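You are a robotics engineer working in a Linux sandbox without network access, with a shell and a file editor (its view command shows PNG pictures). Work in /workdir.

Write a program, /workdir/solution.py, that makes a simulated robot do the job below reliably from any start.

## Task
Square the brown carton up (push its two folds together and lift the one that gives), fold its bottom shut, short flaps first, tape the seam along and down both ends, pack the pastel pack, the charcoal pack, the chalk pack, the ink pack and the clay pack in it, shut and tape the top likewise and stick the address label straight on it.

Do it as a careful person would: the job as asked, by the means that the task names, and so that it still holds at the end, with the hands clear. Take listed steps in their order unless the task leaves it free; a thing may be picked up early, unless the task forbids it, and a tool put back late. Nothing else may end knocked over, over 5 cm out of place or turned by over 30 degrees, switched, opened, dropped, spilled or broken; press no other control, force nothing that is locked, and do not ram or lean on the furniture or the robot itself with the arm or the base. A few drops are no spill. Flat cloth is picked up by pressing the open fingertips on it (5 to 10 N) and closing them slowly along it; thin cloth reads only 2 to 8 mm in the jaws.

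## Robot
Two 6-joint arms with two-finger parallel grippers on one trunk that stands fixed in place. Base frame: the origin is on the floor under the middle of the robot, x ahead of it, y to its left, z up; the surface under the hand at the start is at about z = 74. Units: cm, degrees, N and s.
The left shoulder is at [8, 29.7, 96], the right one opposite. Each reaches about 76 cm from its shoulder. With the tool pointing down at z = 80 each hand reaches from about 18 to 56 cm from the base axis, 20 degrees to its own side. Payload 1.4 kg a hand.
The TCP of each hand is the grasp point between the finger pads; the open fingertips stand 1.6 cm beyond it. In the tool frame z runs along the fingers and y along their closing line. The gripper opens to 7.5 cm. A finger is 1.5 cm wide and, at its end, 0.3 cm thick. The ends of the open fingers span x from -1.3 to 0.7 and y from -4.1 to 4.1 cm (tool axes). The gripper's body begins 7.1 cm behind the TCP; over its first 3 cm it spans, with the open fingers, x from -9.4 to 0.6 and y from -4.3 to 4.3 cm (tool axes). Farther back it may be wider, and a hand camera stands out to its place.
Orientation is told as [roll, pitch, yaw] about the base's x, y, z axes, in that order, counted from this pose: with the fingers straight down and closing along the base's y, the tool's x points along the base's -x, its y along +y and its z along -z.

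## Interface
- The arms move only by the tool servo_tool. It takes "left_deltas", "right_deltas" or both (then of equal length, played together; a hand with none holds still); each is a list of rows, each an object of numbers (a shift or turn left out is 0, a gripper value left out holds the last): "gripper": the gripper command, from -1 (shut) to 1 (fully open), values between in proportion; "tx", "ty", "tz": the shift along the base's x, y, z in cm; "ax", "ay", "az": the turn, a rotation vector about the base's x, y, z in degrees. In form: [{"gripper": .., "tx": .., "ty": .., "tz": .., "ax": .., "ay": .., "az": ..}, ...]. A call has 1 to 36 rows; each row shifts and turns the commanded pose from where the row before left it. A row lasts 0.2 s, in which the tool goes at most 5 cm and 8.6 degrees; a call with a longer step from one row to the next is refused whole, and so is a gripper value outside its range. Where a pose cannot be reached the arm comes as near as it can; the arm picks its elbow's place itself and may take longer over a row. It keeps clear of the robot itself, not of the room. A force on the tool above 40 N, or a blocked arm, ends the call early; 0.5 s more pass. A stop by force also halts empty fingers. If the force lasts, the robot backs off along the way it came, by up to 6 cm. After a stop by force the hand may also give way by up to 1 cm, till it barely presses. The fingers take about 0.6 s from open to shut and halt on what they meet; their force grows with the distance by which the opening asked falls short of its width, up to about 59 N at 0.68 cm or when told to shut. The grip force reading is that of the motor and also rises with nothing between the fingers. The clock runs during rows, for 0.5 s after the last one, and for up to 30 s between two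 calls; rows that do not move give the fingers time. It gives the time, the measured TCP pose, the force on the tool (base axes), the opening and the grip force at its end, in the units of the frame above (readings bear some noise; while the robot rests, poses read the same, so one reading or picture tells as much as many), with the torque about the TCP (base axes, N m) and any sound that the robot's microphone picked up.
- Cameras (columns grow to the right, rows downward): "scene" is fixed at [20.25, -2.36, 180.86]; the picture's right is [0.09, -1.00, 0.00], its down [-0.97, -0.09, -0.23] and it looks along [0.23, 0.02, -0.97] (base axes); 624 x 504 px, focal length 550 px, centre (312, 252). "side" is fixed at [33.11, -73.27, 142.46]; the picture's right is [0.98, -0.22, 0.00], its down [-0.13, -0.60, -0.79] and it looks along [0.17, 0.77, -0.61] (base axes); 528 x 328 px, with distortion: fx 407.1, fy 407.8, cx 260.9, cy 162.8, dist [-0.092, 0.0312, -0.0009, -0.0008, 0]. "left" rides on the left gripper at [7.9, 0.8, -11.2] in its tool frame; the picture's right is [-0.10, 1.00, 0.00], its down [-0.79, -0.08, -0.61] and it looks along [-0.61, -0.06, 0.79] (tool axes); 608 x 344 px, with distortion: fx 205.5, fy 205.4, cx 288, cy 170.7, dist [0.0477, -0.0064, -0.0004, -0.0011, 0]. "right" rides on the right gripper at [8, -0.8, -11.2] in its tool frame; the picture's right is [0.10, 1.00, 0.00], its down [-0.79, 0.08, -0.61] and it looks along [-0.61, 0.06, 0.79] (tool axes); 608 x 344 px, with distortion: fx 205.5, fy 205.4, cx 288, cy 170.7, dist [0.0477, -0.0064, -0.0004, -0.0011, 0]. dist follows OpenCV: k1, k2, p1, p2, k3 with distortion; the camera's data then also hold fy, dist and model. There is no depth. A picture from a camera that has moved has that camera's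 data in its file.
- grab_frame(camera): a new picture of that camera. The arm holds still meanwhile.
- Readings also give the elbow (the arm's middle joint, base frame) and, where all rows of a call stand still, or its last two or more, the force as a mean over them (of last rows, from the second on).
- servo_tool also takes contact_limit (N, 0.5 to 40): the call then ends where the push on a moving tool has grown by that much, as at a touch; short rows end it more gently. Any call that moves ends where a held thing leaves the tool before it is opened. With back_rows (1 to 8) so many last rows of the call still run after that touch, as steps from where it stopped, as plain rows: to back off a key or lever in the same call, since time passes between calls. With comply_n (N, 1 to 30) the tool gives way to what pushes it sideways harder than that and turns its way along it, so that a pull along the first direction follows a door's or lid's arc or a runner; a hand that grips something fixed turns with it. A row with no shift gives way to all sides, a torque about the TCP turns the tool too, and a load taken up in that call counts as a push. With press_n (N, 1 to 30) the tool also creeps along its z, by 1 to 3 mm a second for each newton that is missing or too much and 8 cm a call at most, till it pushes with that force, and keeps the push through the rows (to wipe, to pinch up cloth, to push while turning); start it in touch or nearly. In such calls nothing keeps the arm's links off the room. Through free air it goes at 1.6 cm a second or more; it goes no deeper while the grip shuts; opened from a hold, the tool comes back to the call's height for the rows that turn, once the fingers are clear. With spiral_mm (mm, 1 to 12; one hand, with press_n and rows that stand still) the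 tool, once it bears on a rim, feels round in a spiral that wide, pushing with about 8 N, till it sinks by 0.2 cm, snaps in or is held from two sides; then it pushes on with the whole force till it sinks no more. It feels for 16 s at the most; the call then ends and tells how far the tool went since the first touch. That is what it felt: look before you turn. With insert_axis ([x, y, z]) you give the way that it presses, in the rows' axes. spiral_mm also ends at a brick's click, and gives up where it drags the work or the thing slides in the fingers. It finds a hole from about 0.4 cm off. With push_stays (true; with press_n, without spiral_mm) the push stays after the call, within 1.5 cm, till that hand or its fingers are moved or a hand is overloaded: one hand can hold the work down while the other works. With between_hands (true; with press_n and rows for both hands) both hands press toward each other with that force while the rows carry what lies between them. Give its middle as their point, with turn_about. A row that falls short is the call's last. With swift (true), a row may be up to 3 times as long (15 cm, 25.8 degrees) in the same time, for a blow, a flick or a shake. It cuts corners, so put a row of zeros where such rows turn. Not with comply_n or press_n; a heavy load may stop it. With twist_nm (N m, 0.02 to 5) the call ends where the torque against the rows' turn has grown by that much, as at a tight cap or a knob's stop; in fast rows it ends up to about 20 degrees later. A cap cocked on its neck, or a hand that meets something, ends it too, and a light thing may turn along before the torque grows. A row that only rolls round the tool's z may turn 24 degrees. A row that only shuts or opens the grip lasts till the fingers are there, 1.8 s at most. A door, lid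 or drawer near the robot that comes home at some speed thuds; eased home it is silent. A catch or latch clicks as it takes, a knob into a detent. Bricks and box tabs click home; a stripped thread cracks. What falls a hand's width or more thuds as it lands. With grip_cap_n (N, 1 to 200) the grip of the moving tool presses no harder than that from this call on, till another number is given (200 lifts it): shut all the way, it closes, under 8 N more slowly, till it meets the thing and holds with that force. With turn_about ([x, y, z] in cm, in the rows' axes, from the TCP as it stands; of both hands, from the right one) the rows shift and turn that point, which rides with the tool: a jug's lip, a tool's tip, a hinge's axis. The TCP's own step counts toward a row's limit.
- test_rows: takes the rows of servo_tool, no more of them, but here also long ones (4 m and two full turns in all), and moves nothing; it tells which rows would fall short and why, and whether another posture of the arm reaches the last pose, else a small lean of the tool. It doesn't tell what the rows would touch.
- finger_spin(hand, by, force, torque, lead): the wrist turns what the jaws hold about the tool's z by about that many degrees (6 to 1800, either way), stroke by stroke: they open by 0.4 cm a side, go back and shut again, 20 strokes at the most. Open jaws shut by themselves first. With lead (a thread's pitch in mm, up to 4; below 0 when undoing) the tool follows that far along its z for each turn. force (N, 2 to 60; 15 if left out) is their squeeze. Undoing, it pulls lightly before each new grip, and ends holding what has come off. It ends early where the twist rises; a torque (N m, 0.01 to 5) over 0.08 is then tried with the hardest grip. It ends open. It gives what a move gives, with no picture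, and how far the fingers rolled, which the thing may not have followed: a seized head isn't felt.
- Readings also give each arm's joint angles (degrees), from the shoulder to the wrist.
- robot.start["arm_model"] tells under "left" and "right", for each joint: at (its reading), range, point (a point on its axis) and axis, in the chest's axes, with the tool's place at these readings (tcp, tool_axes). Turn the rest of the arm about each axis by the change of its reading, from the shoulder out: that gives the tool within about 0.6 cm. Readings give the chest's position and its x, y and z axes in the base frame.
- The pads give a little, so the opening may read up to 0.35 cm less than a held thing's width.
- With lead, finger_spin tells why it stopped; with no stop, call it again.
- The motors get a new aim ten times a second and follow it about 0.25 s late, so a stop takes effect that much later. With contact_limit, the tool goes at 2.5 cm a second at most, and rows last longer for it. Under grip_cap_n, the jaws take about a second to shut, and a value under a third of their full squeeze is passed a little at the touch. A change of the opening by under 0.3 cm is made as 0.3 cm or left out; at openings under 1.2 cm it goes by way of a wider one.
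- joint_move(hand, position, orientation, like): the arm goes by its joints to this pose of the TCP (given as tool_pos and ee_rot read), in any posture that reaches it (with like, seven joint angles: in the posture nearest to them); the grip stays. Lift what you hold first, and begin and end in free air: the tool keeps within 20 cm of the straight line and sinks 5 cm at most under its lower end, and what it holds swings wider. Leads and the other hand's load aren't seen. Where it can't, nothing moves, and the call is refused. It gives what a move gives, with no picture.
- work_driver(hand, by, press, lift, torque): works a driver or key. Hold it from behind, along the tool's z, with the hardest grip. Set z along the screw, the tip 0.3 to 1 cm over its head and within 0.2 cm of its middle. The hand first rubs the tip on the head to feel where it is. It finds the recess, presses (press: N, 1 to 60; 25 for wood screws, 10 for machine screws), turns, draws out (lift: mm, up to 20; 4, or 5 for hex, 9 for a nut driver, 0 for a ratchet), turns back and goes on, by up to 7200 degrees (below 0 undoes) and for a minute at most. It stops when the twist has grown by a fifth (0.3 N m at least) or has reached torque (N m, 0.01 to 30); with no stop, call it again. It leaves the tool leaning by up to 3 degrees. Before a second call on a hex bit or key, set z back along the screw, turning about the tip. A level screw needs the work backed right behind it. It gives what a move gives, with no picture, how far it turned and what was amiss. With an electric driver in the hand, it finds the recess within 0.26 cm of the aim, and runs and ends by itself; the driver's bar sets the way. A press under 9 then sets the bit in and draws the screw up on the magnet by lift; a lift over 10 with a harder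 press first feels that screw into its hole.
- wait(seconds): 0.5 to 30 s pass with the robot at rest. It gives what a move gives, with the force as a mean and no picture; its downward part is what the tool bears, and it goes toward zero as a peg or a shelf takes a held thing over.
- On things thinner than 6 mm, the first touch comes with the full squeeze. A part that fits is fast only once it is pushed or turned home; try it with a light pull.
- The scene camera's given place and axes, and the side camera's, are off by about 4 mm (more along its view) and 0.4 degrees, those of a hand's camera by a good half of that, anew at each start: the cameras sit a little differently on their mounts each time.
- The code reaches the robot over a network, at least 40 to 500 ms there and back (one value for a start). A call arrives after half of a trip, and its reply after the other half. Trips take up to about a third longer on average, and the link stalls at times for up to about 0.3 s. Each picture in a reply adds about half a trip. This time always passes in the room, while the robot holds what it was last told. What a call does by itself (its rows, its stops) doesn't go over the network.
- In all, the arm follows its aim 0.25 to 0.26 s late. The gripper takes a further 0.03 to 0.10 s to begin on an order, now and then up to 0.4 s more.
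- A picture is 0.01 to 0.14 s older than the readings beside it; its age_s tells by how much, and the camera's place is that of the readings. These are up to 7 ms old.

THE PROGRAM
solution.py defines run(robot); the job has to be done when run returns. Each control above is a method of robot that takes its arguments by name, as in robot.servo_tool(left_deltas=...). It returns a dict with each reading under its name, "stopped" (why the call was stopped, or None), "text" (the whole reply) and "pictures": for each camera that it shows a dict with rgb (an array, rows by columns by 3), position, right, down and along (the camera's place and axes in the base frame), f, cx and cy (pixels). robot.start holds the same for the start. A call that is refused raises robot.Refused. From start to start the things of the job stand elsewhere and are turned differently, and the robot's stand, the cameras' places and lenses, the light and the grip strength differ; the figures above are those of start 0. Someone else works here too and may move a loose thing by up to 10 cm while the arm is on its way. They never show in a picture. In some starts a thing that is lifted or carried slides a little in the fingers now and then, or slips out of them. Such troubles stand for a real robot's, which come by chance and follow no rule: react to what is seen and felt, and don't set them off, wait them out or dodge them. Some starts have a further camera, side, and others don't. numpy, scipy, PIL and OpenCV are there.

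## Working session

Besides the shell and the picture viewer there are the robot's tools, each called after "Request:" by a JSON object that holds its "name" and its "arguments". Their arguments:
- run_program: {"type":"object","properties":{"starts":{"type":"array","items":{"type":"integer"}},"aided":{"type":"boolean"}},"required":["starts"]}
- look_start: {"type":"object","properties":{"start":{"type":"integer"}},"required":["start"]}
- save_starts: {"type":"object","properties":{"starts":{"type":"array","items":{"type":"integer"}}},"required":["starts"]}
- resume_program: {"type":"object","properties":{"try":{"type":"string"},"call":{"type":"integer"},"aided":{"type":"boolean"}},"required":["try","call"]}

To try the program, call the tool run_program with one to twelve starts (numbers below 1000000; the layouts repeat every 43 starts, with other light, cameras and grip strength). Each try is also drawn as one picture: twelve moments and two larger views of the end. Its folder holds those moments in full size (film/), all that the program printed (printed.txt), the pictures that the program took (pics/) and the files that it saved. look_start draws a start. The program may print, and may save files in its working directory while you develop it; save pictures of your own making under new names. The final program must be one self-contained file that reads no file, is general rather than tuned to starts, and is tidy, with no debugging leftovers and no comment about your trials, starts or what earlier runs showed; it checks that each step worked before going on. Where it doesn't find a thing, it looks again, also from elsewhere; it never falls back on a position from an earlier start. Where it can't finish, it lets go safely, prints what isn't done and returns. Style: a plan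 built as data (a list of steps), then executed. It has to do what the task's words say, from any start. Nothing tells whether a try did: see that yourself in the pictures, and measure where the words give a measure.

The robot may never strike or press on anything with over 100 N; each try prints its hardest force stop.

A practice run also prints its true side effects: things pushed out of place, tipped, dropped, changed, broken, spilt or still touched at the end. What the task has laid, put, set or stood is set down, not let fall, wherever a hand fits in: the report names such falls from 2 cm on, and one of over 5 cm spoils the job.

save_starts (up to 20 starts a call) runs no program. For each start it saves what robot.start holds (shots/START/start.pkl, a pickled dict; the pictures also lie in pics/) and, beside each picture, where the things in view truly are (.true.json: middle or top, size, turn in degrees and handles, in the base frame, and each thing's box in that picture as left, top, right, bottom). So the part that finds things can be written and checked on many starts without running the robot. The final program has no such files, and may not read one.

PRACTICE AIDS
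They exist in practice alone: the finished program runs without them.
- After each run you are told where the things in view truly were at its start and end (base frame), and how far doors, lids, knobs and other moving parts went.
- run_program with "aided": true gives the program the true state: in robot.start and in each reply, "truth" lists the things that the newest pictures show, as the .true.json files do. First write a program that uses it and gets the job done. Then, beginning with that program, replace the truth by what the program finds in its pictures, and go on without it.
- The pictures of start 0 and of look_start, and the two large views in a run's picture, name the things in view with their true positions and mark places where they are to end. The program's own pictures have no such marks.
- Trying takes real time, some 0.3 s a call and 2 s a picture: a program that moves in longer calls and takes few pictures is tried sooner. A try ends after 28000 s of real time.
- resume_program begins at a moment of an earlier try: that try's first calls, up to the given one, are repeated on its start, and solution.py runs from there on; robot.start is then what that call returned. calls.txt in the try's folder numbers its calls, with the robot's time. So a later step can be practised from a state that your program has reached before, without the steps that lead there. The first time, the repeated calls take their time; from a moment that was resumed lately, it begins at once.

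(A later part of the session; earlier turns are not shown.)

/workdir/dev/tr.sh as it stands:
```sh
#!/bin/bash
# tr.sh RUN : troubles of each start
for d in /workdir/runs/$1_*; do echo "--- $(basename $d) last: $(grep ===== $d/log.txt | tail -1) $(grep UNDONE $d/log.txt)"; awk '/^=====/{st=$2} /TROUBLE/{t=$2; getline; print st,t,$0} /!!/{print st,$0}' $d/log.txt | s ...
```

Request:
{"name": "run_program", "arguments": {"starts": [2,3,7,8,13,16,30,37], "aided": true}}

```text
start 2: the program ran to its end; ended at 909 s after 657 calls; force stops 0; side effects: none; picture: runs/124_start2/film.png
truly, at the start (base frame, cm): brown carton middle [35.4, 7.2, 74.2], turned -86.0 degrees; pastel pack middle [27.0, 27.7, 75.2], turned -130.0 degrees; brown carton inside top [30.9, 7.0, 81.8], turned -86.0 degrees; charcoal pack middle [26.5, 37.1, 75.1], turned -88.0 degrees; chalk pack middle [54.3, 11.7, 75.4], turned -12.0 degrees; ink pack middle [40.9, 32.5, 76.0], turned 134.0 degrees; clay pack middle [53.9, 24.5, 75.2], turned 114.0 degrees; address label middle [60.7, -26.3, 81.5], turned -79.0 degrees; brown carton back bottom flap middle [27.4, -8.3, 75.1], turned to 0.0 degrees (shut 90.0, open 0.0); brown carton back wall middle [36.3, -7.7, 75.1], turned to 178.0 degrees (shut 90.0, open 0.0); brown carton front bottom flap middle [26.5, 6.7, 74.2], turned to 0.0 degrees (shut 90.0, open 0.0); brown carton right wall middle [36.5, -11.2, 74.4], turned to 2.0 degrees (shut 90.0, open 0.0); brown carton left bottom flap middle [26.7, 10.2, 74.8], turned to 0.0 degrees (shut 90.0, open 0.0); brown carton left wall middle [35.1, 10.8, 74.8], turned to 2.0 degrees (shut 90.0, open 0.0); brown carton back top flap middle [45.2, -7.2, 75.1],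 turned to 0.0 degrees (shut 90.0, open 0.0); brown carton left top flap middle [43.6, 11.3, 74.8], turned to 0.0 degrees (shut 90.0, open 0.0)
truly, at the end (base frame, cm): brown carton middle [66.0, 23.8, 86.6], turned -176.0 degrees; pastel pack middle [27.0, 27.7, 75.2], turned -130.0 degrees; brown carton inside top [66.6, 16.1, 91.1], turned -176.0 degrees; charcoal pack middle [26.5, 37.1, 75.1], turned -88.0 degrees; chalk pack middle [58.1, 15.2, 75.4], turned 3.0 degrees; ink pack middle [40.9, 32.5, 76.0], turned 134.0 degrees; clay pack middle [53.9, 29.0, 75.2], turned 84.0 degrees; address label middle [60.7, -26.3, 81.5], turned -79.0 degrees; red tape gun middle [30.0, -37.1, 76.9], turned 59.0 degrees; yellow t-shirt middle [43.1, -52.8, 77.2], its own corners (two of the hem, then the upper outer ends) [[43.9, -64.4, 74.2], [46.4, -50.5, 74.1], [38.4, -51.8, 74.1], [45.9, -56.8, 76.3]], the middle of its top edge [42.1, -60.8, 77.8], 20% lying open
truly, parts that move: brown carton back bottom flap turns from 90 (shut) to 0 (open) degrees: 0 at the start, -0.5 to 90.6 on the way, 90.4 at the end; brown carton back wall turns from 90 (shut) to 0 (open) degrees: 178 at the start, 45 to 178 on the way, 92 at the end; brown carton front bottom flap turns from 90 (shut) to 0 (open) degrees: 0 at the start, -14.8 to 90.6 on the way, 90.5 at the end; brown carton right wall turns from 90 (shut) to 0 (open) degrees: 2 at the start, 2 to 105.7 on the way, 88 at the end; brown carton left bottom flap turns from 90 (shut) to 0 (open) degrees: 0 at the start, 0 to 167.9 on the way, 98.1 at the end; brown carton left wall turns from 90 (shut) to 0 (open) degrees: 2 at the start, 2 to 135 on the way, 88 at the end; brown carton back top flap turns from 90 (shut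) to 0 (open) degrees: 0 at the start, 0 to 3.6 on the way, 1 at the end; brown carton left top flap turns from 90 (shut) to 0 (open) degrees: 0 at the start, 0 to 0.6 on the way, 0.4 at the end

start 3: the program ran to its end; ended at 1416 s after 839 calls; force stops 0; side effects: none; picture: runs/124_start3/film.png
truly, at the start (base frame, cm): brown carton middle [30.1, 4.7, 74.2], turned -68.0 degrees; pastel pack middle [26.0, 25.1, 75.2], turned -119.0 degrees; brown carton inside top [26.0, 3.1, 81.8], turned -68.0 degrees; charcoal pack middle [29.6, 36.9, 75.1], turned -156.0 degrees; chalk pack middle [45.2, 37.4, 75.4], turned -96.0 degrees; ink pack middle [60.6, 21.0, 76.0], turned 173.0 degrees; clay pack middle [48.9, 24.6, 75.2], turned -21.0 degrees; address label middle [60.8, -21.1, 81.5], turned -123.0 degrees; brown carton front bottom flap middle [21.9, 1.4, 74.2], turned to 0.0 degrees (shut 90.0, open 0.0); brown carton back bottom flap middle [27.5, -12.5, 75.1], turned to 0.0 degrees (shut 90.0, open 0.0); brown carton left bottom flap middle [20.9, 4.8, 74.8], turned to 0.0 degrees (shut 90.0, open 0.0); brown carton back wall middle [35.7, -9.2, 75.1], turned to 178.0 degrees (shut 90.0, open 0.0); brown carton left wall middle [28.8, 8.0, 74.8], turned to 2.0 degrees (shut 90.0, open 0.0); brown carton right bottom flap middle [29.2, -15.6, 74.4], turned to -0.0 degrees (shut 90.0, open 0.0); brown carton right wall middle [37.1, -12.4, 74.4], turned to 2.0 degrees (shut 90.0, open 0.0); brown carton front top flap middle [38.4, 8.1, 74.2], turned to 0.0 degrees (shut 90.0, open 0.0)
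truly, at the end (base frame, cm): brown carton middle [50.2, 0.4, 86.6], turned 91.0 degrees; pastel pack middle [26.0, 25.1, 75.2], turned -119.0 degrees; brown carton inside top [42.5, 0.2, 91.1], turned 91.0 degrees; charcoal pack middle [29.6, 36.9, 75.1], turned -156.0 degrees; chalk pack middle [45.2, 37.4, 75.4], turned -96.0 degrees; ink pack middle [60.6, 21.0, 76.0], turned 173.0 degrees; clay pack middle [48.9, 24.6, 75.2], turned -21.0 degrees; address label middle [60.8, -21.1, 81.5], turned -123.0 degrees; brown carton right wall middle [42.2, 11.7, 86.6], turned to 87.5 degrees (shut 90.0, open 0.0); brown carton left wall middle [42.8, -10.7, 86.6], turned to 87.5 degrees (shut 90.0, open 0.0); brown carton right bottom flap middle [42.1, 7.9, 90.7], turned to 98.9 degrees (shut 90.0, open 0.0); brown carton left bottom flap middle [42.8, -6.9, 90.9], turned to 95.8 degrees (shut 90.0, open 0.0); brown carton right top flap middle [42.2, 11.6, 78.2], turned to 0.3 degrees (shut 90.0, open 0.0); brown carton back bottom flap middle [38.6, 0.7, 91.7], turned to 90.4 degrees (shut 90.0, open 0.0); brown carton left top flap middle [42.8, -10.7, 78.2], turned to 0.4 degrees (shut 90.0, open 0.0); brown carton front bottom flap middle [46.4, 0.3, 91.7], turned to 90.4 degrees (shut 90.0, open 0.0)
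truly, parts that move: brown carton front bottom flap turns from 90 (shut) to 0 (open) degrees: 0 at the start, -14.9 to 90.6 on the way, 90.4 at the end; brown carton back bottom flap turns from 90 (shut) to 0 (open) degrees: 0 at the start, -0.6 to 90.7 on the way, 90.4 at the end; brown carton left bottom flap turns from 90 (shut) to 0 (open) degrees: 0 at the start, 0 to 162.4 on the way, 95.8 at the end; brown carton back wall turns from 90 (shut) to 0 (open) degrees: 178 at the start, 45 to 178 on the way, 92.5 at the end; brown carton left wall turns from 90 (shut) to 0 (open) degrees: 2 at the start, 2 to 135 on the way, 87.5 at the end; brown carton right bottom flap turns from 90 (shut) to 0 (open) degrees: -0 at the start, -0.9 to 166 on the way, 98.9 at the end; brown carton right wall turns from 90 (shut) to 0 (open) degrees: 2 at the start, 2 to 102.2 on the way, 87.5 at the end; brown carton front top flap turns from 90 (shut) to 0 (open) degrees: 0 at the start, -0.8 to 2.7 on the way, 1.4 at the end

start 7: the program ran to its end; ended at 914 s after 540 calls; force stops 0; side effects: none; picture: runs/124_start7/film.png
truly, at the start (base frame, cm): brown carton middle [39.1, 5.5, 74.2], turned -94.0 degrees; pastel pack middle [32.9, 24.0, 75.2], turned 72.0 degrees; brown carton inside top [34.7, 5.8, 81.8], turned -94.0 degrees; charcoal pack middle [49.1, 24.5, 75.1], turned -175.0 degrees; chalk pack middle [62.3, 28.7, 75.4], turned -6.0 degrees; ink pack middle [41.4, 35.8, 76.0], turned -29.0 degrees; clay pack middle [61.5, 14.7, 75.2], turned -25.0 degrees; address label middle [63.0, -21.6, 81.5], turned -92.0 degrees; brown carton back bottom flap middle [29.1, -8.8, 75.1], turned to 0.0 degrees (shut 90.0, open 0.0);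 brown carton left bottom flap middle [30.9, 9.6, 74.8], turned to 0.0 degrees (shut 90.0, open 0.0); brown carton right bottom flap middle [29.2, -12.4, 74.4], turned to -0.0 degrees (shut 90.0, open 0.0); brown carton front bottom flap middle [30.2, 6.1, 74.2], turned to 0.0 degrees (shut 90.0, open 0.0); brown carton back wall middle [38.0, -9.5, 75.1], turned to 178.0 degrees (shut 90.0, open 0.0); brown carton left wall middle [39.4, 9.0, 74.8], turned to 2.0 degrees (shut 90.0, open 0.0); brown carton right wall middle [37.7, -13.0, 74.4], turned to 2.0 degrees (shut 90.0, open 0.0); brown carton left top flap middle [47.8, 8.3, 74.8], turned to 0.0 degrees (shut 90.0, open 0.0)
truly, at the end (base frame, cm): brown carton middle [46.1, 6.2, 86.6], turned 158.0 degrees; pastel pack middle [32.9, 24.0, 75.2], turned 72.0 degrees; brown carton inside top [43.2, -0.9, 91.1], turned 158.0 degrees; charcoal pack middle [49.1, 24.5, 75.1], turned -175.0 degrees; chalk pack middle [62.3, 28.7, 75.4], turned -6.0 degrees; ink pack middle [41.4, 35.8, 76.0], turned -29.0 degrees; clay pack middle [61.5, 14.7, 75.2], turned -25.0 degrees; address label middle [63.0, -21.6, 81.5], turned -92.0 degrees; brown carton right wall middle [32.5, 3.5, 86.6], turned to 87.4 degrees (shut 90.0, open 0.0); brown carton right bottom flap middle [36.0, 1.9, 90.7], turned to 99.3 degrees (shut 90.0, open 0.0); brown carton right top flap middle [32.5, 3.5, 78.2], turned to 0.0 degrees (shut 90.0, open 0.0); brown carton back bottom flap middle [41.1, -4.2, 91.7], turned to 90.5 degrees (shut 90.0, open 0.0); brown carton front bottom flap middle [44.6, 2.7, 91.7], turned to 90.5 degrees (shut 90.0, open 0.0); brown carton back wall middle [39.7, -7.7, 86.6], turned to 92.6 degrees (shut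 90.0, open 0.0); brown carton back top flap middle [39.7, -7.7, 77.8], turned to 1.3 degrees (shut 90.0, open 0.0); brown carton front top flap middle [46.1, 6.2, 77.8], turned to 0.9 degrees (shut 90.0, open 0.0)
truly, parts that move: brown carton back bottom flap turns from 90 (shut) to 0 (open) degrees: 0 at the start, -1.8 to 90.6 on the way, 90.5 at the end; brown carton left bottom flap turns from 90 (shut) to 0 (open) degrees: 0 at the start, 0 to 164.3 on the way, 96.2 at the end; brown carton right bottom flap turns from 90 (shut) to 0 (open) degrees: -0 at the start, -2.2 to 165.8 on the way, 99.3 at the end; brown carton front bottom flap turns from 90 (shut) to 0 (open) degrees: 0 at the start, -14.6 to 90.8 on the way, 90.5 at the end; brown carton back wall turns from 90 (shut) to 0 (open) degrees: 178 at the start, 45 to 178 on the way, 92.6 at the end; brown carton left wall turns from 90 (shut) to 0 (open) degrees: 2 at the start, 2 to 135 on the way, 87.4 at the end; brown carton right wall turns from 90 (shut) to 0 (open) degrees: 2 at the start, 2 to 103.5 on the way, 87.4 at the end; brown carton left top flap turns from 90 (shut) to 0 (open) degrees: 0 at the start, 0 to 0.2 on the way, 0.2 at the end

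start 8: the program ran to its end; ended at 1368 s after 986 calls; force stops 0; side effects: none; picture: runs/124_start8/film.png
truly, at the start (base frame, cm): brown carton middle [33.0, 4.7, 74.2], turned -102.0 degrees; pastel pack middle [28.2, 24.6, 75.2], turned 89.0 degrees; brown carton inside top [28.6, 5.7, 81.8], turned -102.0 degrees; charcoal pack middle [24.1, 35.3, 75.1], turned 13.0 degrees; chalk pack middle [41.5, 24.2, 75.4], turned 131.0 degrees; ink pack middle [42.1, 35.1, 76.0], turned 126.0 degrees; clay pack middle [54.6, 28.8, 75.2], turned 15.0 degrees; address label middle [64.5, -21.6, 81.5], turned -66.0 degrees; brown carton back bottom flap middle [21.2, -8.1, 75.1], turned to 0.0 degrees (shut 90.0, open 0.0); brown carton back wall middle [29.9, -9.9, 75.1], turned to 178.0 degrees (shut 90.0, open 0.0); brown carton front bottom flap middle [24.3, 6.6, 74.2], turned to 0.0 degrees (shut 90.0, open 0.0); brown carton left bottom flap middle [25.4, 9.9, 74.8], turned to 0.0 degrees (shut 90.0, open 0.0); brown carton left wall middle [33.7, 8.2, 74.8], turned to 2.0 degrees (shut 90.0, open 0.0); brown carton back top flap middle [38.6, -11.8, 75.1], turned to 0.0 degrees (shut 90.0, open 0.0); brown carton front top flap middle [41.7, 2.9, 74.2], turned to 0.0 degrees (shut 90.0, open 0.0); brown carton left top flap middle [42.0, 6.4, 74.8], turned to 0.0 degrees (shut 90.0, open 0.0)
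truly, at the end (base frame, cm): brown carton middle [33.5, 1.9, 79.2], turned 79.0 degrees; pastel pack middle [44.5, -0.1, 75.9], turned -11.0 degrees; brown carton inside top [41.0, 0.4, 74.8], turned 79.0 degrees; charcoal pack middle [38.3, 0.6, 75.8], turned -11.0 degrees; chalk pack middle [38.0, 0.7, 78.3], turned -11.0 degrees; ink pack middle [44.8, -0.7, 79.1], turned -8.0 degrees; clay pack middle [38.7, 0.7, 80.9], turned -100.0 degrees; address label middle [38.2, 0.4, 84.5], turned -13.0 degrees; brown carton front top flap middle [37.2, 1.2, 84.2], turned to 90.9 degrees (shut 90.0, open 0.0); brown carton right top flap middle [42.4, 7.7, 83.2], turned to 100.3 degrees (shut 90.0, open 0.0); brown carton left top flap middle [39.6, -6.9, 83.3], turned to 99.7 degrees (shut 90.0, open 0.0); brown carton front bottom flap middle [37.2, 1.2, 74.2], turned to 90.0 degrees (shut 90.0, open 0.0); brown carton right wall middle [43.1, 11.3, 79.2], turned to 90.6 degrees (shut 90.0, open 0.0); brown carton back top flap middle [44.8, -0.5, 84.3], turned to 90.7 degrees (shut 90.0, open 0.0); brown carton right bottom flap middle [42.4, 7.6, 74.5], turned to 89.7 degrees (shut 90.0, open 0.0); red tape gun middle [39.3, -35.1, 76.9], turned 0.0 degrees
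truly, parts that move: brown carton back bottom flap turns from 90 (shut) to 0 (open) degrees: 0 at the start, -0.7 to 90.8 on the way, 90 at the end; brown carton back wall turns from 90 (shut) to 0 (open) degrees: 178 at the start, 45 to 178 on the way, 89.4 at the end; brown carton front bottom flap turns from 90 (shut) to 0 (open) degrees: 0 at the start, -14.5 to 90.6 on the way, 90 at the end; brown carton left bottom flap turns from 90 (shut) to 0 (open) degrees: 0 at the start, 0 to 167.8 on the way, 89.7 at the end; brown carton left wall turns from 90 (shut) to 0 (open) degrees: 2 at the start, 2 to 135 on the way, 90.6 at the end; brown carton back top flap turns from 90 (shut) to 0 (open) degrees: 0 at the start, -1.6 to 90.9 on the way, 90.7 at the end; brown carton front top flap turns from 90 (shut) to 0 (open) degrees: 0 at the start, -0.9 to 91.1 on the way, 90.9 at the end; brown carton left top flap turns from 90 (shut) to 0 (open) degrees: 0 at the start, -3.5 to 168.6 on the way, 99.7 at the end

start 13: the program ran to its end; ended at 1428 s after 1026 calls; force stops 0; side effects: none; picture: runs/124_start13/film.png
truly, at the start (base frame, cm): brown carton middle [40.5, 5.5, 74.2], turned -90.0 degrees; pastel pack middle [34.0, 27.6, 75.2], turned -73.0 degrees; brown carton inside top [36.0, 5.5, 81.8], turned -90.0 degrees; charcoal pack middle [39.7, 39.9, 75.1], turned -93.0 degrees; chalk pack middle [44.9, 21.3, 75.4], turned 89.0 degrees; ink pack middle [49.2, 31.2, 76.0], turned 94.0 degrees; clay pack middle [61.4, 36.4, 75.2], turned -88.0 degrees; address label middle [64.5, -21.0, 81.5], turned -90.0 degrees; brown carton back bottom flap middle [31.6, -9.5, 75.1], turned to 0.0 degrees (shut 90.0, open 0.0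); brown carton front bottom flap middle [31.6, 5.5, 74.2], turned to 0.0 degrees (shut 90.0, open 0.0); brown carton left bottom flap middle [32.0, 9.0, 74.8], turned to 0.0 degrees (shut 90.0, open 0.0); brown carton back wall middle [40.5, -9.5, 75.1], turned to 178.0 degrees (shut 90.0, open 0.0); brown carton left wall middle [40.5, 9.0, 74.8], turned to 2.0 degrees (shut 90.0, open 0.0); brown carton back top flap middle [49.4, -9.5, 75.1], turned to 0.0 degrees (shut 90.0, open 0.0); brown carton front top flap middle [49.4, 5.5, 74.2], turned to 0.0 degrees (shut 90.0, open 0.0); brown carton left top flap middle [49.0, 9.0, 74.8], turned to 0.0 degrees (shut 90.0, open 0.0)
truly, at the end (base frame, cm): brown carton middle [33.8, 0.5, 79.2], turned 80.0 degrees; pastel pack middle [44.8, -1.3, 75.9], turned 173.0 degrees; brown carton inside top [41.3, -0.8, 74.8], turned 80.0 degrees; charcoal pack middle [39.0, -0.7, 75.8], turned 168.0 degrees; chalk pack middle [38.7, -0.7, 78.3], turned -10.0 degrees; ink pack middle [44.8, -2.0, 79.1], turned -6.0 degrees; clay pack middle [37.8, -0.4, 80.9], turned -99.0 degrees; address label middle [38.6, -0.6, 84.5], turned -10.0 degrees; brown carton front top flap middle [37.5, -0.1, 84.3], turned to 90.4 degrees (shut 90.0, open 0.0); brown carton right top flap middle [42.7, 6.7, 83.7], turned to 92.9 degrees (shut 90.0, open 0.0); brown carton left top flap middle [40.0, -7.9, 83.4], turned to 97.6 degrees (shut 90.0, open 0.0); brown carton front bottom flap middle [37.5, -0.1, 74.2], turned to 90.0 degrees (shut 90.0, open 0.0); brown carton right wall middle [43.2, 10.5, 79.2], turned to 88.3 degrees (shut 90.0, open 0.0); brown carton back top flap middle [45.2, -1.0, 84.3], turned to 90.3 degrees (shut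 90.0, open 0.0); brown carton right bottom flap middle [42.7, 6.7, 74.5], turned to 89.7 degrees (shut 90.0, open 0.0); brown carton left wall middle [39.5, -11.6, 79.2], turned to 88.3 degrees (shut 90.0, open 0.0)
truly, parts that move: brown carton back bottom flap turns from 90 (shut) to 0 (open) degrees: 0 at the start, -2 to 90.5 on the way, 90 at the end; brown carton front bottom flap turns from 90 (shut) to 0 (open) degrees: 0 at the start, -14 to 90.7 on the way, 90 at the end; brown carton left bottom flap turns from 90 (shut) to 0 (open) degrees: 0 at the start, 0 to 167 on the way, 89.7 at the end; brown carton back wall turns from 90 (shut) to 0 (open) degrees: 178 at the start, 45 to 178 on the way, 91.7 at the end; brown carton left wall turns from 90 (shut) to 0 (open) degrees: 2 at the start, 2 to 135 on the way, 88.3 at the end; brown carton back top flap turns from 90 (shut) to 0 (open) degrees: 0 at the start, -1.9 to 90.5 on the way, 90.3 at the end; brown carton front top flap turns from 90 (shut) to 0 (open) degrees: 0 at the start, -2.4 to 90.6 on the way, 90.4 at the end; brown carton left top flap turns from 90 (shut) to 0 (open) degrees: 0 at the start, -1.4 to 165 on the way, 97.6 at the end

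start 16: the program ran to its end; ended at 1254 s after 819 calls; force stops 2, the hardest at 54 N; side effects: none; picture: runs/124_start16/film.png
truly, at the start (base frame, cm): brown carton middle [50.5, 5.5, 74.2], turned -90.0 degrees; pastel pack middle [38.3, 22.4, 75.2], turned 107.0 degrees; brown carton inside top [46.0, 5.5, 81.8], turned -90.0 degrees; charcoal pack middle [44.0, 35.0, 75.1], turned -93.0 degrees; chalk pack middle [48.6, 22.9, 75.4], turned -11.0 degrees; ink pack middle [53.8, 36.6, 76.0], turned -18.0 degrees; clay pack middle [74.2, 21.0, 75.2], turned -14.0 degrees; address label middle [74.5, -21.0, 81.5], turned -90.0 degrees; brown carton back bottom flap middle [41.6, -9.5, 75.1], turned to 0.0 degrees (shut 90.0, open 0.0); brown carton front bottom flap middle [41.6, 5.5, 74.2], turned to 0.0 degrees (shut 90.0, open 0.0); brown carton right bottom flap middle [42.0, -13.0, 74.4], turned to -0.0 degrees (shut 90.0, open 0.0); brown carton left bottom flap middle [42.0, 9.0, 74.8], turned to 0.0 degrees (shut 90.0, open 0.0); brown carton back wall middle [50.5, -9.5, 75.1], turned to 178.0 degrees (shut 90.0, open 0.0); brown carton right wall middle [50.5, -13.0, 74.4], turned to 2.0 degrees (shut 90.0, open 0.0); brown carton left wall middle [50.5, 9.0, 74.8], turned to 2.0 degrees (shut 90.0, open 0.0); brown carton left top flap middle [59.0, 9.0, 74.8], turned to 0.0 degrees (shut 90.0, open 0.0)
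truly, at the end (base frame, cm): brown carton middle [40.2, -6.6, 79.2], turned 161.0 degrees; pastel pack middle [43.7, 4.1, 75.9], turned 70.0 degrees; charcoal pack middle [42.4, -2.4, 75.8], turned -110.0 degrees; chalk pack middle [41.6, -2.1, 78.3], turned 70.0 degrees; ink pack middle [44.6, 4.3, 79.1], turned -109.0 degrees; clay pack middle [42.0, -2.4, 80.9], turned 161.0 degrees; address label middle [74.5, -21.0, 81.5], turned -90.0 degrees; brown carton front top flap middle [40.3, -6.5, 88.1], turned to 1.4 degrees (shut 90.0, open 0.0); brown carton back top flap middle [44.4, 5.5, 87.1], turned to 42.4 degrees (shut 90.0, open 0.0); brown carton right top flap middle [35.8, 3.2, 83.4], turned to 98.4 degrees (shut 90.0, open 0.0); brown carton front bottom flap middle [41.5, -3.0, 74.2], turned to 90.0 degrees (shut 90.0, open 0.0); brown carton left top flap middle [49.7, -1.8, 83.3], turned to 99.7 degrees (shut 90.0, open 0.0); brown carton right wall middle [32.2, 4.4, 79.2], turned to 89.5 degrees (shut 90.0, open 0.0); brown carton right bottom flap middle [35.8, 3.1, 74.5], turned to 89.7 degrees (shut 90.0, open 0.0); brown carton back wall middle [45.3, 7.9, 79.2], turned to 90.5 degrees (shut 90.0, open 0.0); brown carton left bottom flap middle [49.7, -1.8, 74.5], turned to 89.7 degrees (shut 90.0, open 0.0)
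truly, parts that move: brown carton back bottom flap turns from 90 (shut) to 0 (open) degrees: 0 at the start, -1.6 to 90.9 on the way, 90 at the end; brown carton front bottom flap turns from 90 (shut) to 0 (open) degrees: 0 at the start, -14.4 to 90.8 on the way, 90 at the end; brown carton right bottom flap turns from 90 (shut) to 0 (open) degrees: -0 at the start, -0.3 to 168.5 on the way, 89.7 at the end; brown carton left bottom flap turns from 90 (shut) to 0 (open) degrees: 0 at the start, 0 to 150.8 on the way, 89.7 at the end; brown carton back wall turns from 90 (shut) to 0 (open) degrees: 178 at the start, 45 to 178 on the way, 90.5 at the end; brown carton right wall turns from 90 (shut) to 0 (open) degrees: 2 at the start, 2 to 95.7 on the way, 89.5 at the end; brown carton left wall turns from 90 (shut) to 0 (open) degrees: 2 at the start, 2 to 135 on the way, 89.5 at the end; brown carton left top flap turns from 90 (shut) to 0 (open) degrees: 0 at the start, -2.4 to 168.7 on the way, 99.7 at the end

start 30: the program ran to its end; ended at 264 s after 155 calls; force stops 0; side effects: none; picture: runs/124_start30/film.png
truly, at the start (base frame, cm): brown carton middle [40.5, 5.5, 74.2], turned -90.0 degrees; pastel pack middle [59.8, 5.3, 75.2], turned 150.0 degrees; brown carton inside top [36.0, 5.5, 81.8], turned -90.0 degrees; charcoal pack middle [28.2, 28.2, 75.1], turned 174.0 degrees; chalk pack middle [43.8, 20.9, 75.4], turned 81.0 degrees; ink pack middle [38.2, 38.3, 76.0], turned -44.0 degrees; clay pack middle [58.9, 18.1, 75.2], turned -85.0 degrees; address label middle [64.5, -21.0, 81.5], turned -90.0 degrees; brown carton left bottom flap middle [32.0, 9.0, 74.8], turned to 0.0 degrees (shut 90.0, open 0.0);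 red tape gun middle [42.4, -29.6, 76.9], turned 2.0 degrees; brown carton left wall middle [40.5, 9.0, 74.8], turned to 2.0 degrees (shut 90.0, open 0.0); brown carton front bottom flap middle [31.6, 5.5, 74.2], turned to 0.0 degrees (shut 90.0, open 0.0); yellow t-shirt middle [48.1, -52.8, 77.2], its own corners (two of the hem, then the upper outer ends) [[48.9, -64.4, 74.2], [51.4, -50.5, 74.1], [43.4, -51.8, 74.1], [50.9, -56.8, 76.3]], the middle of its top edge [47.1, -60.8, 77.8], 20% lying open; brown carton left top flap middle [49.0, 9.0, 74.8], turned to 0.0 degrees (shut 90.0, open 0.0); brown carton front top flap middle [49.4, 5.5, 74.2], turned to 0.0 degrees (shut 90.0, open 0.0); brown carton right bottom flap middle [32.0, -13.0, 74.4], turned to -0.0 degrees (shut 90.0, open 0.0)
truly, at the end (base frame, cm): brown carton middle [35.4, 12.5, 76.4], turned -67.0 degrees; pastel pack middle [63.3, 11.2, 75.2], turned 151.0 degrees; brown carton inside top [31.7, 9.3, 83.9], turned -67.0 degrees; charcoal pack middle [28.2, 28.2, 75.1], turned 174.0 degrees; chalk pack middle [43.8, 20.9, 75.4], turned 81.0 degrees; ink pack middle [38.2, 38.3, 76.0], turned -44.0 degrees; clay pack middle [58.9, 18.1, 75.2], turned -85.0 degrees; address label middle [64.5, -21.0, 81.5], turned -90.0 degrees; brown carton left bottom flap middle [25.8, 13.0, 82.4], turned to 0.4 degrees (shut 90.0, open 0.0); brown carton left wall middle [33.6, 16.4, 82.6], turned to 40.3 degrees (shut 90.0, open 0.0); brown carton front bottom flap middle [27.2, 9.0, 76.3], turned to 0.9 degrees (shut 90.0, open 0.0); brown carton back bottom flap middle [32.3, -3.2, 83.9], turned to 0.0 degrees (shut 90.0, open 0.0); brown carton back wall middle [40.4, 0.3, 84.1], turned to 139.7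 degrees (shut 90.0, open 0.0); brown carton left top flap middle [41.4, 19.7, 82.8], turned to 0.0 degrees (shut 90.0, open 0.0); brown carton right bottom flap middle [34.4, -6.9, 77.8], turned to 0.7 degrees (shut 90.0, open 0.0); brown carton front top flap middle [43.6, 16.0, 76.7], turned to 1.4 degrees (shut 90.0, open 0.0)
truly, parts that move: brown carton left bottom flap turns from 90 (shut) to 0 (open) degrees: 0 at the start, 0 to 0.4 on the way, 0.4 at the end; brown carton left wall turns from 90 (shut) to 0 (open) degrees: 2 at the start, 2 to 115.7 on the way, 40.3 at the end; brown carton front bottom flap turns from 90 (shut) to 0 (open) degrees: 0 at the start, 0 to 0.9 on the way, 0.9 at the end; brown carton left top flap turns from 90 (shut) to 0 (open) degrees: 0 at the start, 0 to 0 on the way, 0 at the end; brown carton front top flap turns from 90 (shut) to 0 (open) degrees: 0 at the start, 0 to 1.4 on the way, 1.4 at the end; brown carton right bottom flap turns from 90 (shut) to 0 (open) degrees: -0 at the start, -0 to 0.7 on the way, 0.7 at the end; brown carton back bottom flap turns from 90 (shut) to 0 (open) degrees: 0 at the start, 0 to 0 on the way, 0 at the end; brown carton right wall turns from 90 (shut) to 0 (open) degrees: 2 at the start, 2 to 92.7 on the way, 40.3 at the end

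start 37: the program ran to its end; ended at 314 s after 168 calls; force stops 0; side effects: none; picture: runs/124_start37/film.png
truly, at the start (base frame, cm): brown carton middle [28.1, 4.6, 74.2], turned -103.0 degrees; pastel pack middle [30.1, 26.7, 75.2], turned 35.0 degrees; brown carton inside top [23.7, 5.6, 81.8], turned -103.0 degrees; charcoal pack middle [23.5, 39.4, 75.1], turned -71.0 degrees; chalk pack middle [46.7, -1.7, 75.4], turned 155.0 degrees; ink pack middle [43.7, 35.7, 76.0], turned -133.0 degrees; clay pack middle [44.8, 25.8, 75.2], turned 62.0 degrees; address label middle [58.0, -21.0, 81.5], turned -73.0 degrees; red tape gun middle [32.9, -31.7, 76.9], turned -7.0 degrees; yellow t-shirt middle [38.1, -52.9, 77.2], its own corners (two of the hem, then the upper outer ends) [[38.9, -64.4, 74.2], [41.4, -50.5, 74.1], [33.4, -51.8, 74.1], [40.9, -56.8, 76.3]], the middle of its top edge [37.0, -60.9, 77.8], 20% lying open; brown carton left wall middle [28.8, 8.0, 74.8], turned to 2.0 degrees (shut 90.0, open 0.0); brown carton left bottom flap middle [20.5, 9.9, 74.8], turned to 0.0 degrees (shut 90.0, open 0.0); brown carton right top flap middle [32.3, -15.3, 74.4], turned to -0.0 degrees (shut 90.0, open 0.0); brown carton left top flap middle [37.1, 6.2, 74.8], turned to 0.0 degrees (shut 90.0, open 0.0); brown carton right wall middle [24.0, -13.5, 74.4], turned to 2.0 degrees (shut 90.0, open 0.0); brown carton back top flap middle [33.5, -12.0, 75.1], turned to 0.0 degrees (shut 90.0, open 0.0)
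truly, at the end (base frame, cm): brown carton middle [39.6, -1.4, 74.8], turned -89.0 degrees; pastel pack middle [30.1, 26.7, 75.2], turned 35.0 degrees; brown carton inside top [35.2, -1.9, 82.4], turned -89.0 degrees; charcoal pack middle [23.5, 39.4, 75.1], turned -71.0 degrees; chalk pack middle [51.1, 16.1, 75.4], turned 162.0 degrees; ink pack middle [43.7, 35.7, 76.0], turned -133.0 degrees; clay pack middle [44.8, 25.8, 75.2], turned 62.0 degrees; address label middle [58.0, -21.0, 81.5], turned -73.0 degrees; brown carton left bottom flap middle [31.1, 2.0, 75.8], turned to -0.5 degrees (shut 90.0, open 0.0); brown carton front bottom flap middle [30.8, -1.5, 74.8], turned to 0.6 degrees (shut 90.0, open 0.0); yellow t-shirt middle [38.1, -52.9, 77.2], its own corners (two of the hem, then the upper outer ends) [[38.9, -64.4, 74.2], [41.4, -50.5, 74.1], [33.4, -51.8, 74.1], [40.9, -56.8, 76.3]], the middle of its top edge [37.0, -60.9, 77.8], 20% lying open; red tape gun middle [32.4, -31.6, 77.0], turned -7.0 degrees; brown carton left wall middle [39.6, 2.1, 75.8], turned to 3.1 degrees (shut 90.0, open 0.0); brown carton back bottom flap middle [30.9, -16.5, 75.2], turned to -0.3 degrees (shut 90.0, open 0.0); brown carton right bottom flap middle [31.4, -20.0, 74.2], turned to 0.7 degrees (shut 90.0, open 0.0); brown carton left top flap middle [48.1, 2.2, 75.8], turned to -0.0 degrees (shut 90.0, open 0.0)
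truly, parts that move: brown carton left wall turns from 90 (shut) to 0 (open) degrees: 2 at the start, 2 to 87.3 on the way, 3.1 at the end; brown carton left bottom flap turns from 90 (shut) to 0 (open) degrees: 0 at the start, -1.2 to 0 on the way, -0.5 at the end; brown carton right top flap turns from 90 (shut) to 0 (open) degrees: -0 at the start, -0 to 1.2 on the way, 1.1 at the end; brown carton left top flap turns from 90 (shut) to 0 (open) degrees: 0 at the start, -6.1 to 0.3 on the way, -0 at the end; brown carton right wall turns from 90 (shut) to 0 (open) degrees: 2 at the start, 2 to 87.3 on the way, 27.5 at the end; brown carton back top flap turns from 90 (shut) to 0 (open) degrees: 0 at the start, -1.2 to 0.4 on the way, 0 at the end; brown carton front bottom flap turns from 90 (shut) to 0 (open) degrees: 0 at the start, 0 to 1.1 on the way, 0.6 at the end; brown carton back bottom flap turns from 90 (shut) to 0 (open) degrees: 0 at the start, -1.1 to 0 on the way, -0.3 at the end
```

```bash
cd /workdir/dev
W=150 ./tr.sh 124
```

```text
--- 124_start13 last: ===== 29 put the gun back UNDONE []
--- 124_start16 last: ===== 22 fold the top's far long flap 
14    !! [467] stopped in row 11 (left hand): the force on the tool passed its limit at 40 N (the readings are from after the
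14 [467] the move was stopped: stopped in row 11 (left hand): the force on the tool passed its limit at 40 N (the readings are from after the stop); t
22    !! [712] stopped in row 12 (left hand): the force on the tool passed its limit at 54 N (the readings are from after the
22 [712] the move was stopped: stopped in row 12 (left hand): the force on the tool passed its limit at 54 N (the readings are from after the stop); t
22 [774] the fingers slid off the far flap
22 [819] the fingers slid off the far flap
--- 124_start2 last: ===== 14 turn it over 
13 [443] the tape does not cover the right end
13 [649] the carton is out of reach
13 [655] the carton is out of reach
14 [657] the carton is out of reach
--- 124_start3 last: ===== 13 check the bottom's tape 
12 [261] a long flap stayed open
12 [331] a long flap stayed open
13 [593] the tape does not cover the right end
13 [839] the tape does not cover the right end
--- 124_start30 last: ===== 7 stand it bottom up 
6    !! [129] stopped in row 5 (left hand): the held thing left the tool; the commanded pose is now the measured one
6 [129] the move was stopped: stopped in row 5 (left hand): the held thing left the tool; the commanded pose is now the measured one
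7 [139] the fingers missed the flap
7 [147] the fingers missed the flap
7 [155] the fingers missed the flap
--- 124_start37 last: ===== 29 put the gun back UNDONE ['stand it bottom up', "fold the bottom's right short flap", "fold the bottom's left short flap", "fold the bottom's far long flap", "fold the bottom's near long flap", 'tape the bottom', "check the bottom's tape", 'turn it over', 'pack the pastel pack', 'pack the charcoal pack', 'pack the chalk pack', 'pack the ink pack', 'pack the clay pack', "fold the top's right short flap", "fold the top's left short flap", "fold the top's far long flap", "fold the top's near long flap", 'tape the top', "check the top's tape", 'take the label', 'lay the label on', 'press the label down']
7 [130] the fingers missed the flap
7 [138] the fingers missed the flap
7 [146] the fingers missed the flap
--- 124_start7 last: ===== 29 put the gun back UNDONE ['tape the bottom', "check the bottom's tape", 'turn it over', 'pack the pastel pack', 'pack the charcoal pack', 'pack the chalk pack', 'pack the ink pack', 'pack the clay pack', "fold the top's right short flap", "fold the top's left short flap", "fold the top's far long flap", "fold the top's near long flap", 'tape the top', "check the top's tape", 'take the label', 'lay the label on', 'press the label down']
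12    !! [305] ['left hand out of reach, approached as far as the arm can: row 4 (row 4: the arm would meet the other arm; short by 1.0 cm and 3.0 deg
12 [305] the move was stopped: out of reach
12    !! [308] ['left hand out of reach, approached as far as the arm can: row 5 (row 5: the arm would meet the other arm; short by 1.1 cm and 0.0 deg
12    !! [398] ['left hand out of reach, approached as far as the arm can: row 6 (row 6: the arm would meet the other arm; short by 0.7 cm and 2.0 deg
12 [398] the move was stopped: out of reach
12    !! [401] ['left hand out of reach, approached as far as the arm can: row 5 (row 5: the arm would meet the other arm; short by 1.4 cm and 0.0 deg
12    !! [509] ['left hand out of reach, approached as far as the arm can: row 6 (row 6: the arm would meet the other arm; short by 1.1 cm and 3.0 deg
12 [509] the move was stopped: out of reach
12    !! [512] ['left hand out of reach, approached as far as the arm can: row 5 (row 5: the arm would meet the other arm; short by 1.3 cm and 0.0 deg
--- 124_start8 last: ===== 29 put the gun back UNDONE []
```

```bash
cd /workdir; ls; wc -l parts/*; cat solution.py; dev/tr.sh 124
```

```text
dev
mont.py
parts
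parts_089
parts_094
parts_101
parts_117
parts_119
parts_122
parts_123
pics
runs
shots
solution.py
st.py
start0
v
    97 parts/p0_head.py
   326 parts/p1_motion.py
   148 parts/p2_sight.py
   199 parts/p3_things.py
   224 parts/p4_job.py
   298 parts/p5_square.py
   303 parts/p6_flaps.py
   271 parts/p7_tape.py
   207 parts/p8_packs.py
   195 parts/p9_plan.py
  2268 total
import sys; sys.path.insert(0,'/workdir/dev')
from dv import *
def run(robot):
    with logged():
        g=DRig(robot); go(g,0,patience=3)
--- 124_start13 last: ===== 29 put the gun back UNDONE []
--- 124_start16 last: ===== 22 fold the top's far long flap 
14    !! [467] stopped in row 11 (left hand): the force on the tool passed its limit at 40 N (the readings are from after the
14 [467] the move was stopped: stopped in row 11 (left hand): the force on the tool passed its limit at 40 N (the readings are from after the stop); the commanded pose is
22    !! [712] stopped in row 12 (left hand): the force on the tool passed its limit at 54 N (the readings are from after the
22 [712] the move was stopped: stopped in row 12 (left hand): the force on the tool passed its limit at 54 N (the readings are from after the stop); the commanded pose is
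22 [774] the fingers slid off the far flap
22 [819] the fingers slid off the far flap
--- 124_start2 last: ===== 14 turn it over 
13 [443] the tape does not cover the right end
13 [649] the carton is out of reach
13 [655] the carton is out of reach
14 [657] the carton is out of reach
--- 124_start3 last: ===== 13 check the bottom's tape 
12 [261] a long flap stayed open
12 [331] a long flap stayed open
13 [593] the tape does not cover the right end
13 [839] the tape does not cover the right end
--- 124_start30 last: ===== 7 stand it bottom up 
6    !! [129] stopped in row 5 (left hand): the held thing left the tool; the commanded pose is now the measured one
6 [129] the move was stopped: stopped in row 5 (left hand): the held thing left the tool; the commanded pose is now the measured one
7 [139] the fingers missed the flap
7 [147] the fingers missed the flap
7 [155] the fingers missed the flap
--- 124_start37 last: ===== 29 put the gun back UNDONE ['stand it bottom up', "fold the bottom's right short flap", "fold the bottom's left short flap", "fold the bottom's far long flap", "fold the bottom's near long flap", 'tape the bottom', "check the bottom's tape", 'turn it over', 'pack the pastel pack', 'pack the charcoal pack', 'pack the chalk pack', 'pack the ink pack', 'pack the clay pack', "fold the top's right short flap", "fold the top's left short flap", "fold the top's far long flap", "fold the top's near long flap", 'tape the top', "check the top's tape", 'take the label', 'lay the label on', 'press the label down']
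7 [130] the fingers missed the flap
7 [138] the fingers missed the flap
7 [146] the fingers missed the flap
--- 124_start7 last: ===== 29 put the gun back UNDONE ['tape the bottom', "check the bottom's tape", 'turn it over', 'pack the pastel pack', 'pack the charcoal pack', 'pack the chalk pack', 'pack the ink pack', 'pack the clay pack', "fold the top's right short flap", "fold the top's left short flap", "fold the top's far long flap", "fold the top's near long flap", 'tape the top', "check the top's tape", 'take the label', 'lay the label on', 'press the label down']
12    !! [305] ['left hand out of reach, approached as far as the arm can: row 4 (row 4: the arm would meet the other arm; short by 1.0 cm and 3.0 degrees)']
12 [305] the move was stopped: out of reach
12    !! [308] ['left hand out of reach, approached as far as the arm can: row 5 (row 5: the arm would meet the other arm; short by 1.1 cm and 0.0 degrees)']
12    !! [398] ['left hand out of reach, approached as far as the arm can: row 6 (row 6: the arm would meet the other arm; short by 0.7 cm and 2.0 degrees)']
12 [398] the move was stopped: out of reach
12    !! [401] ['left hand out of reach, approached as far as the arm can: row 5 (row 5: the arm would meet the other arm; short by 1.4 cm and 0.0 degrees)']
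12    !! [509] ['left hand out of reach, approached as far as the arm can: row 6 (row 6: the arm would meet the other arm; short by 1.1 cm and 3.0 degrees)']
12 [509] the move was stopped: out of reach
12    !! [512] ['left hand out of reach, approached as far as the arm can: row 5 (row 5: the arm would meet the other arm; short by 1.3 cm and 0.0 degrees)']
--- 124_start8 last: ===== 29 put the gun back UNDONE []
```

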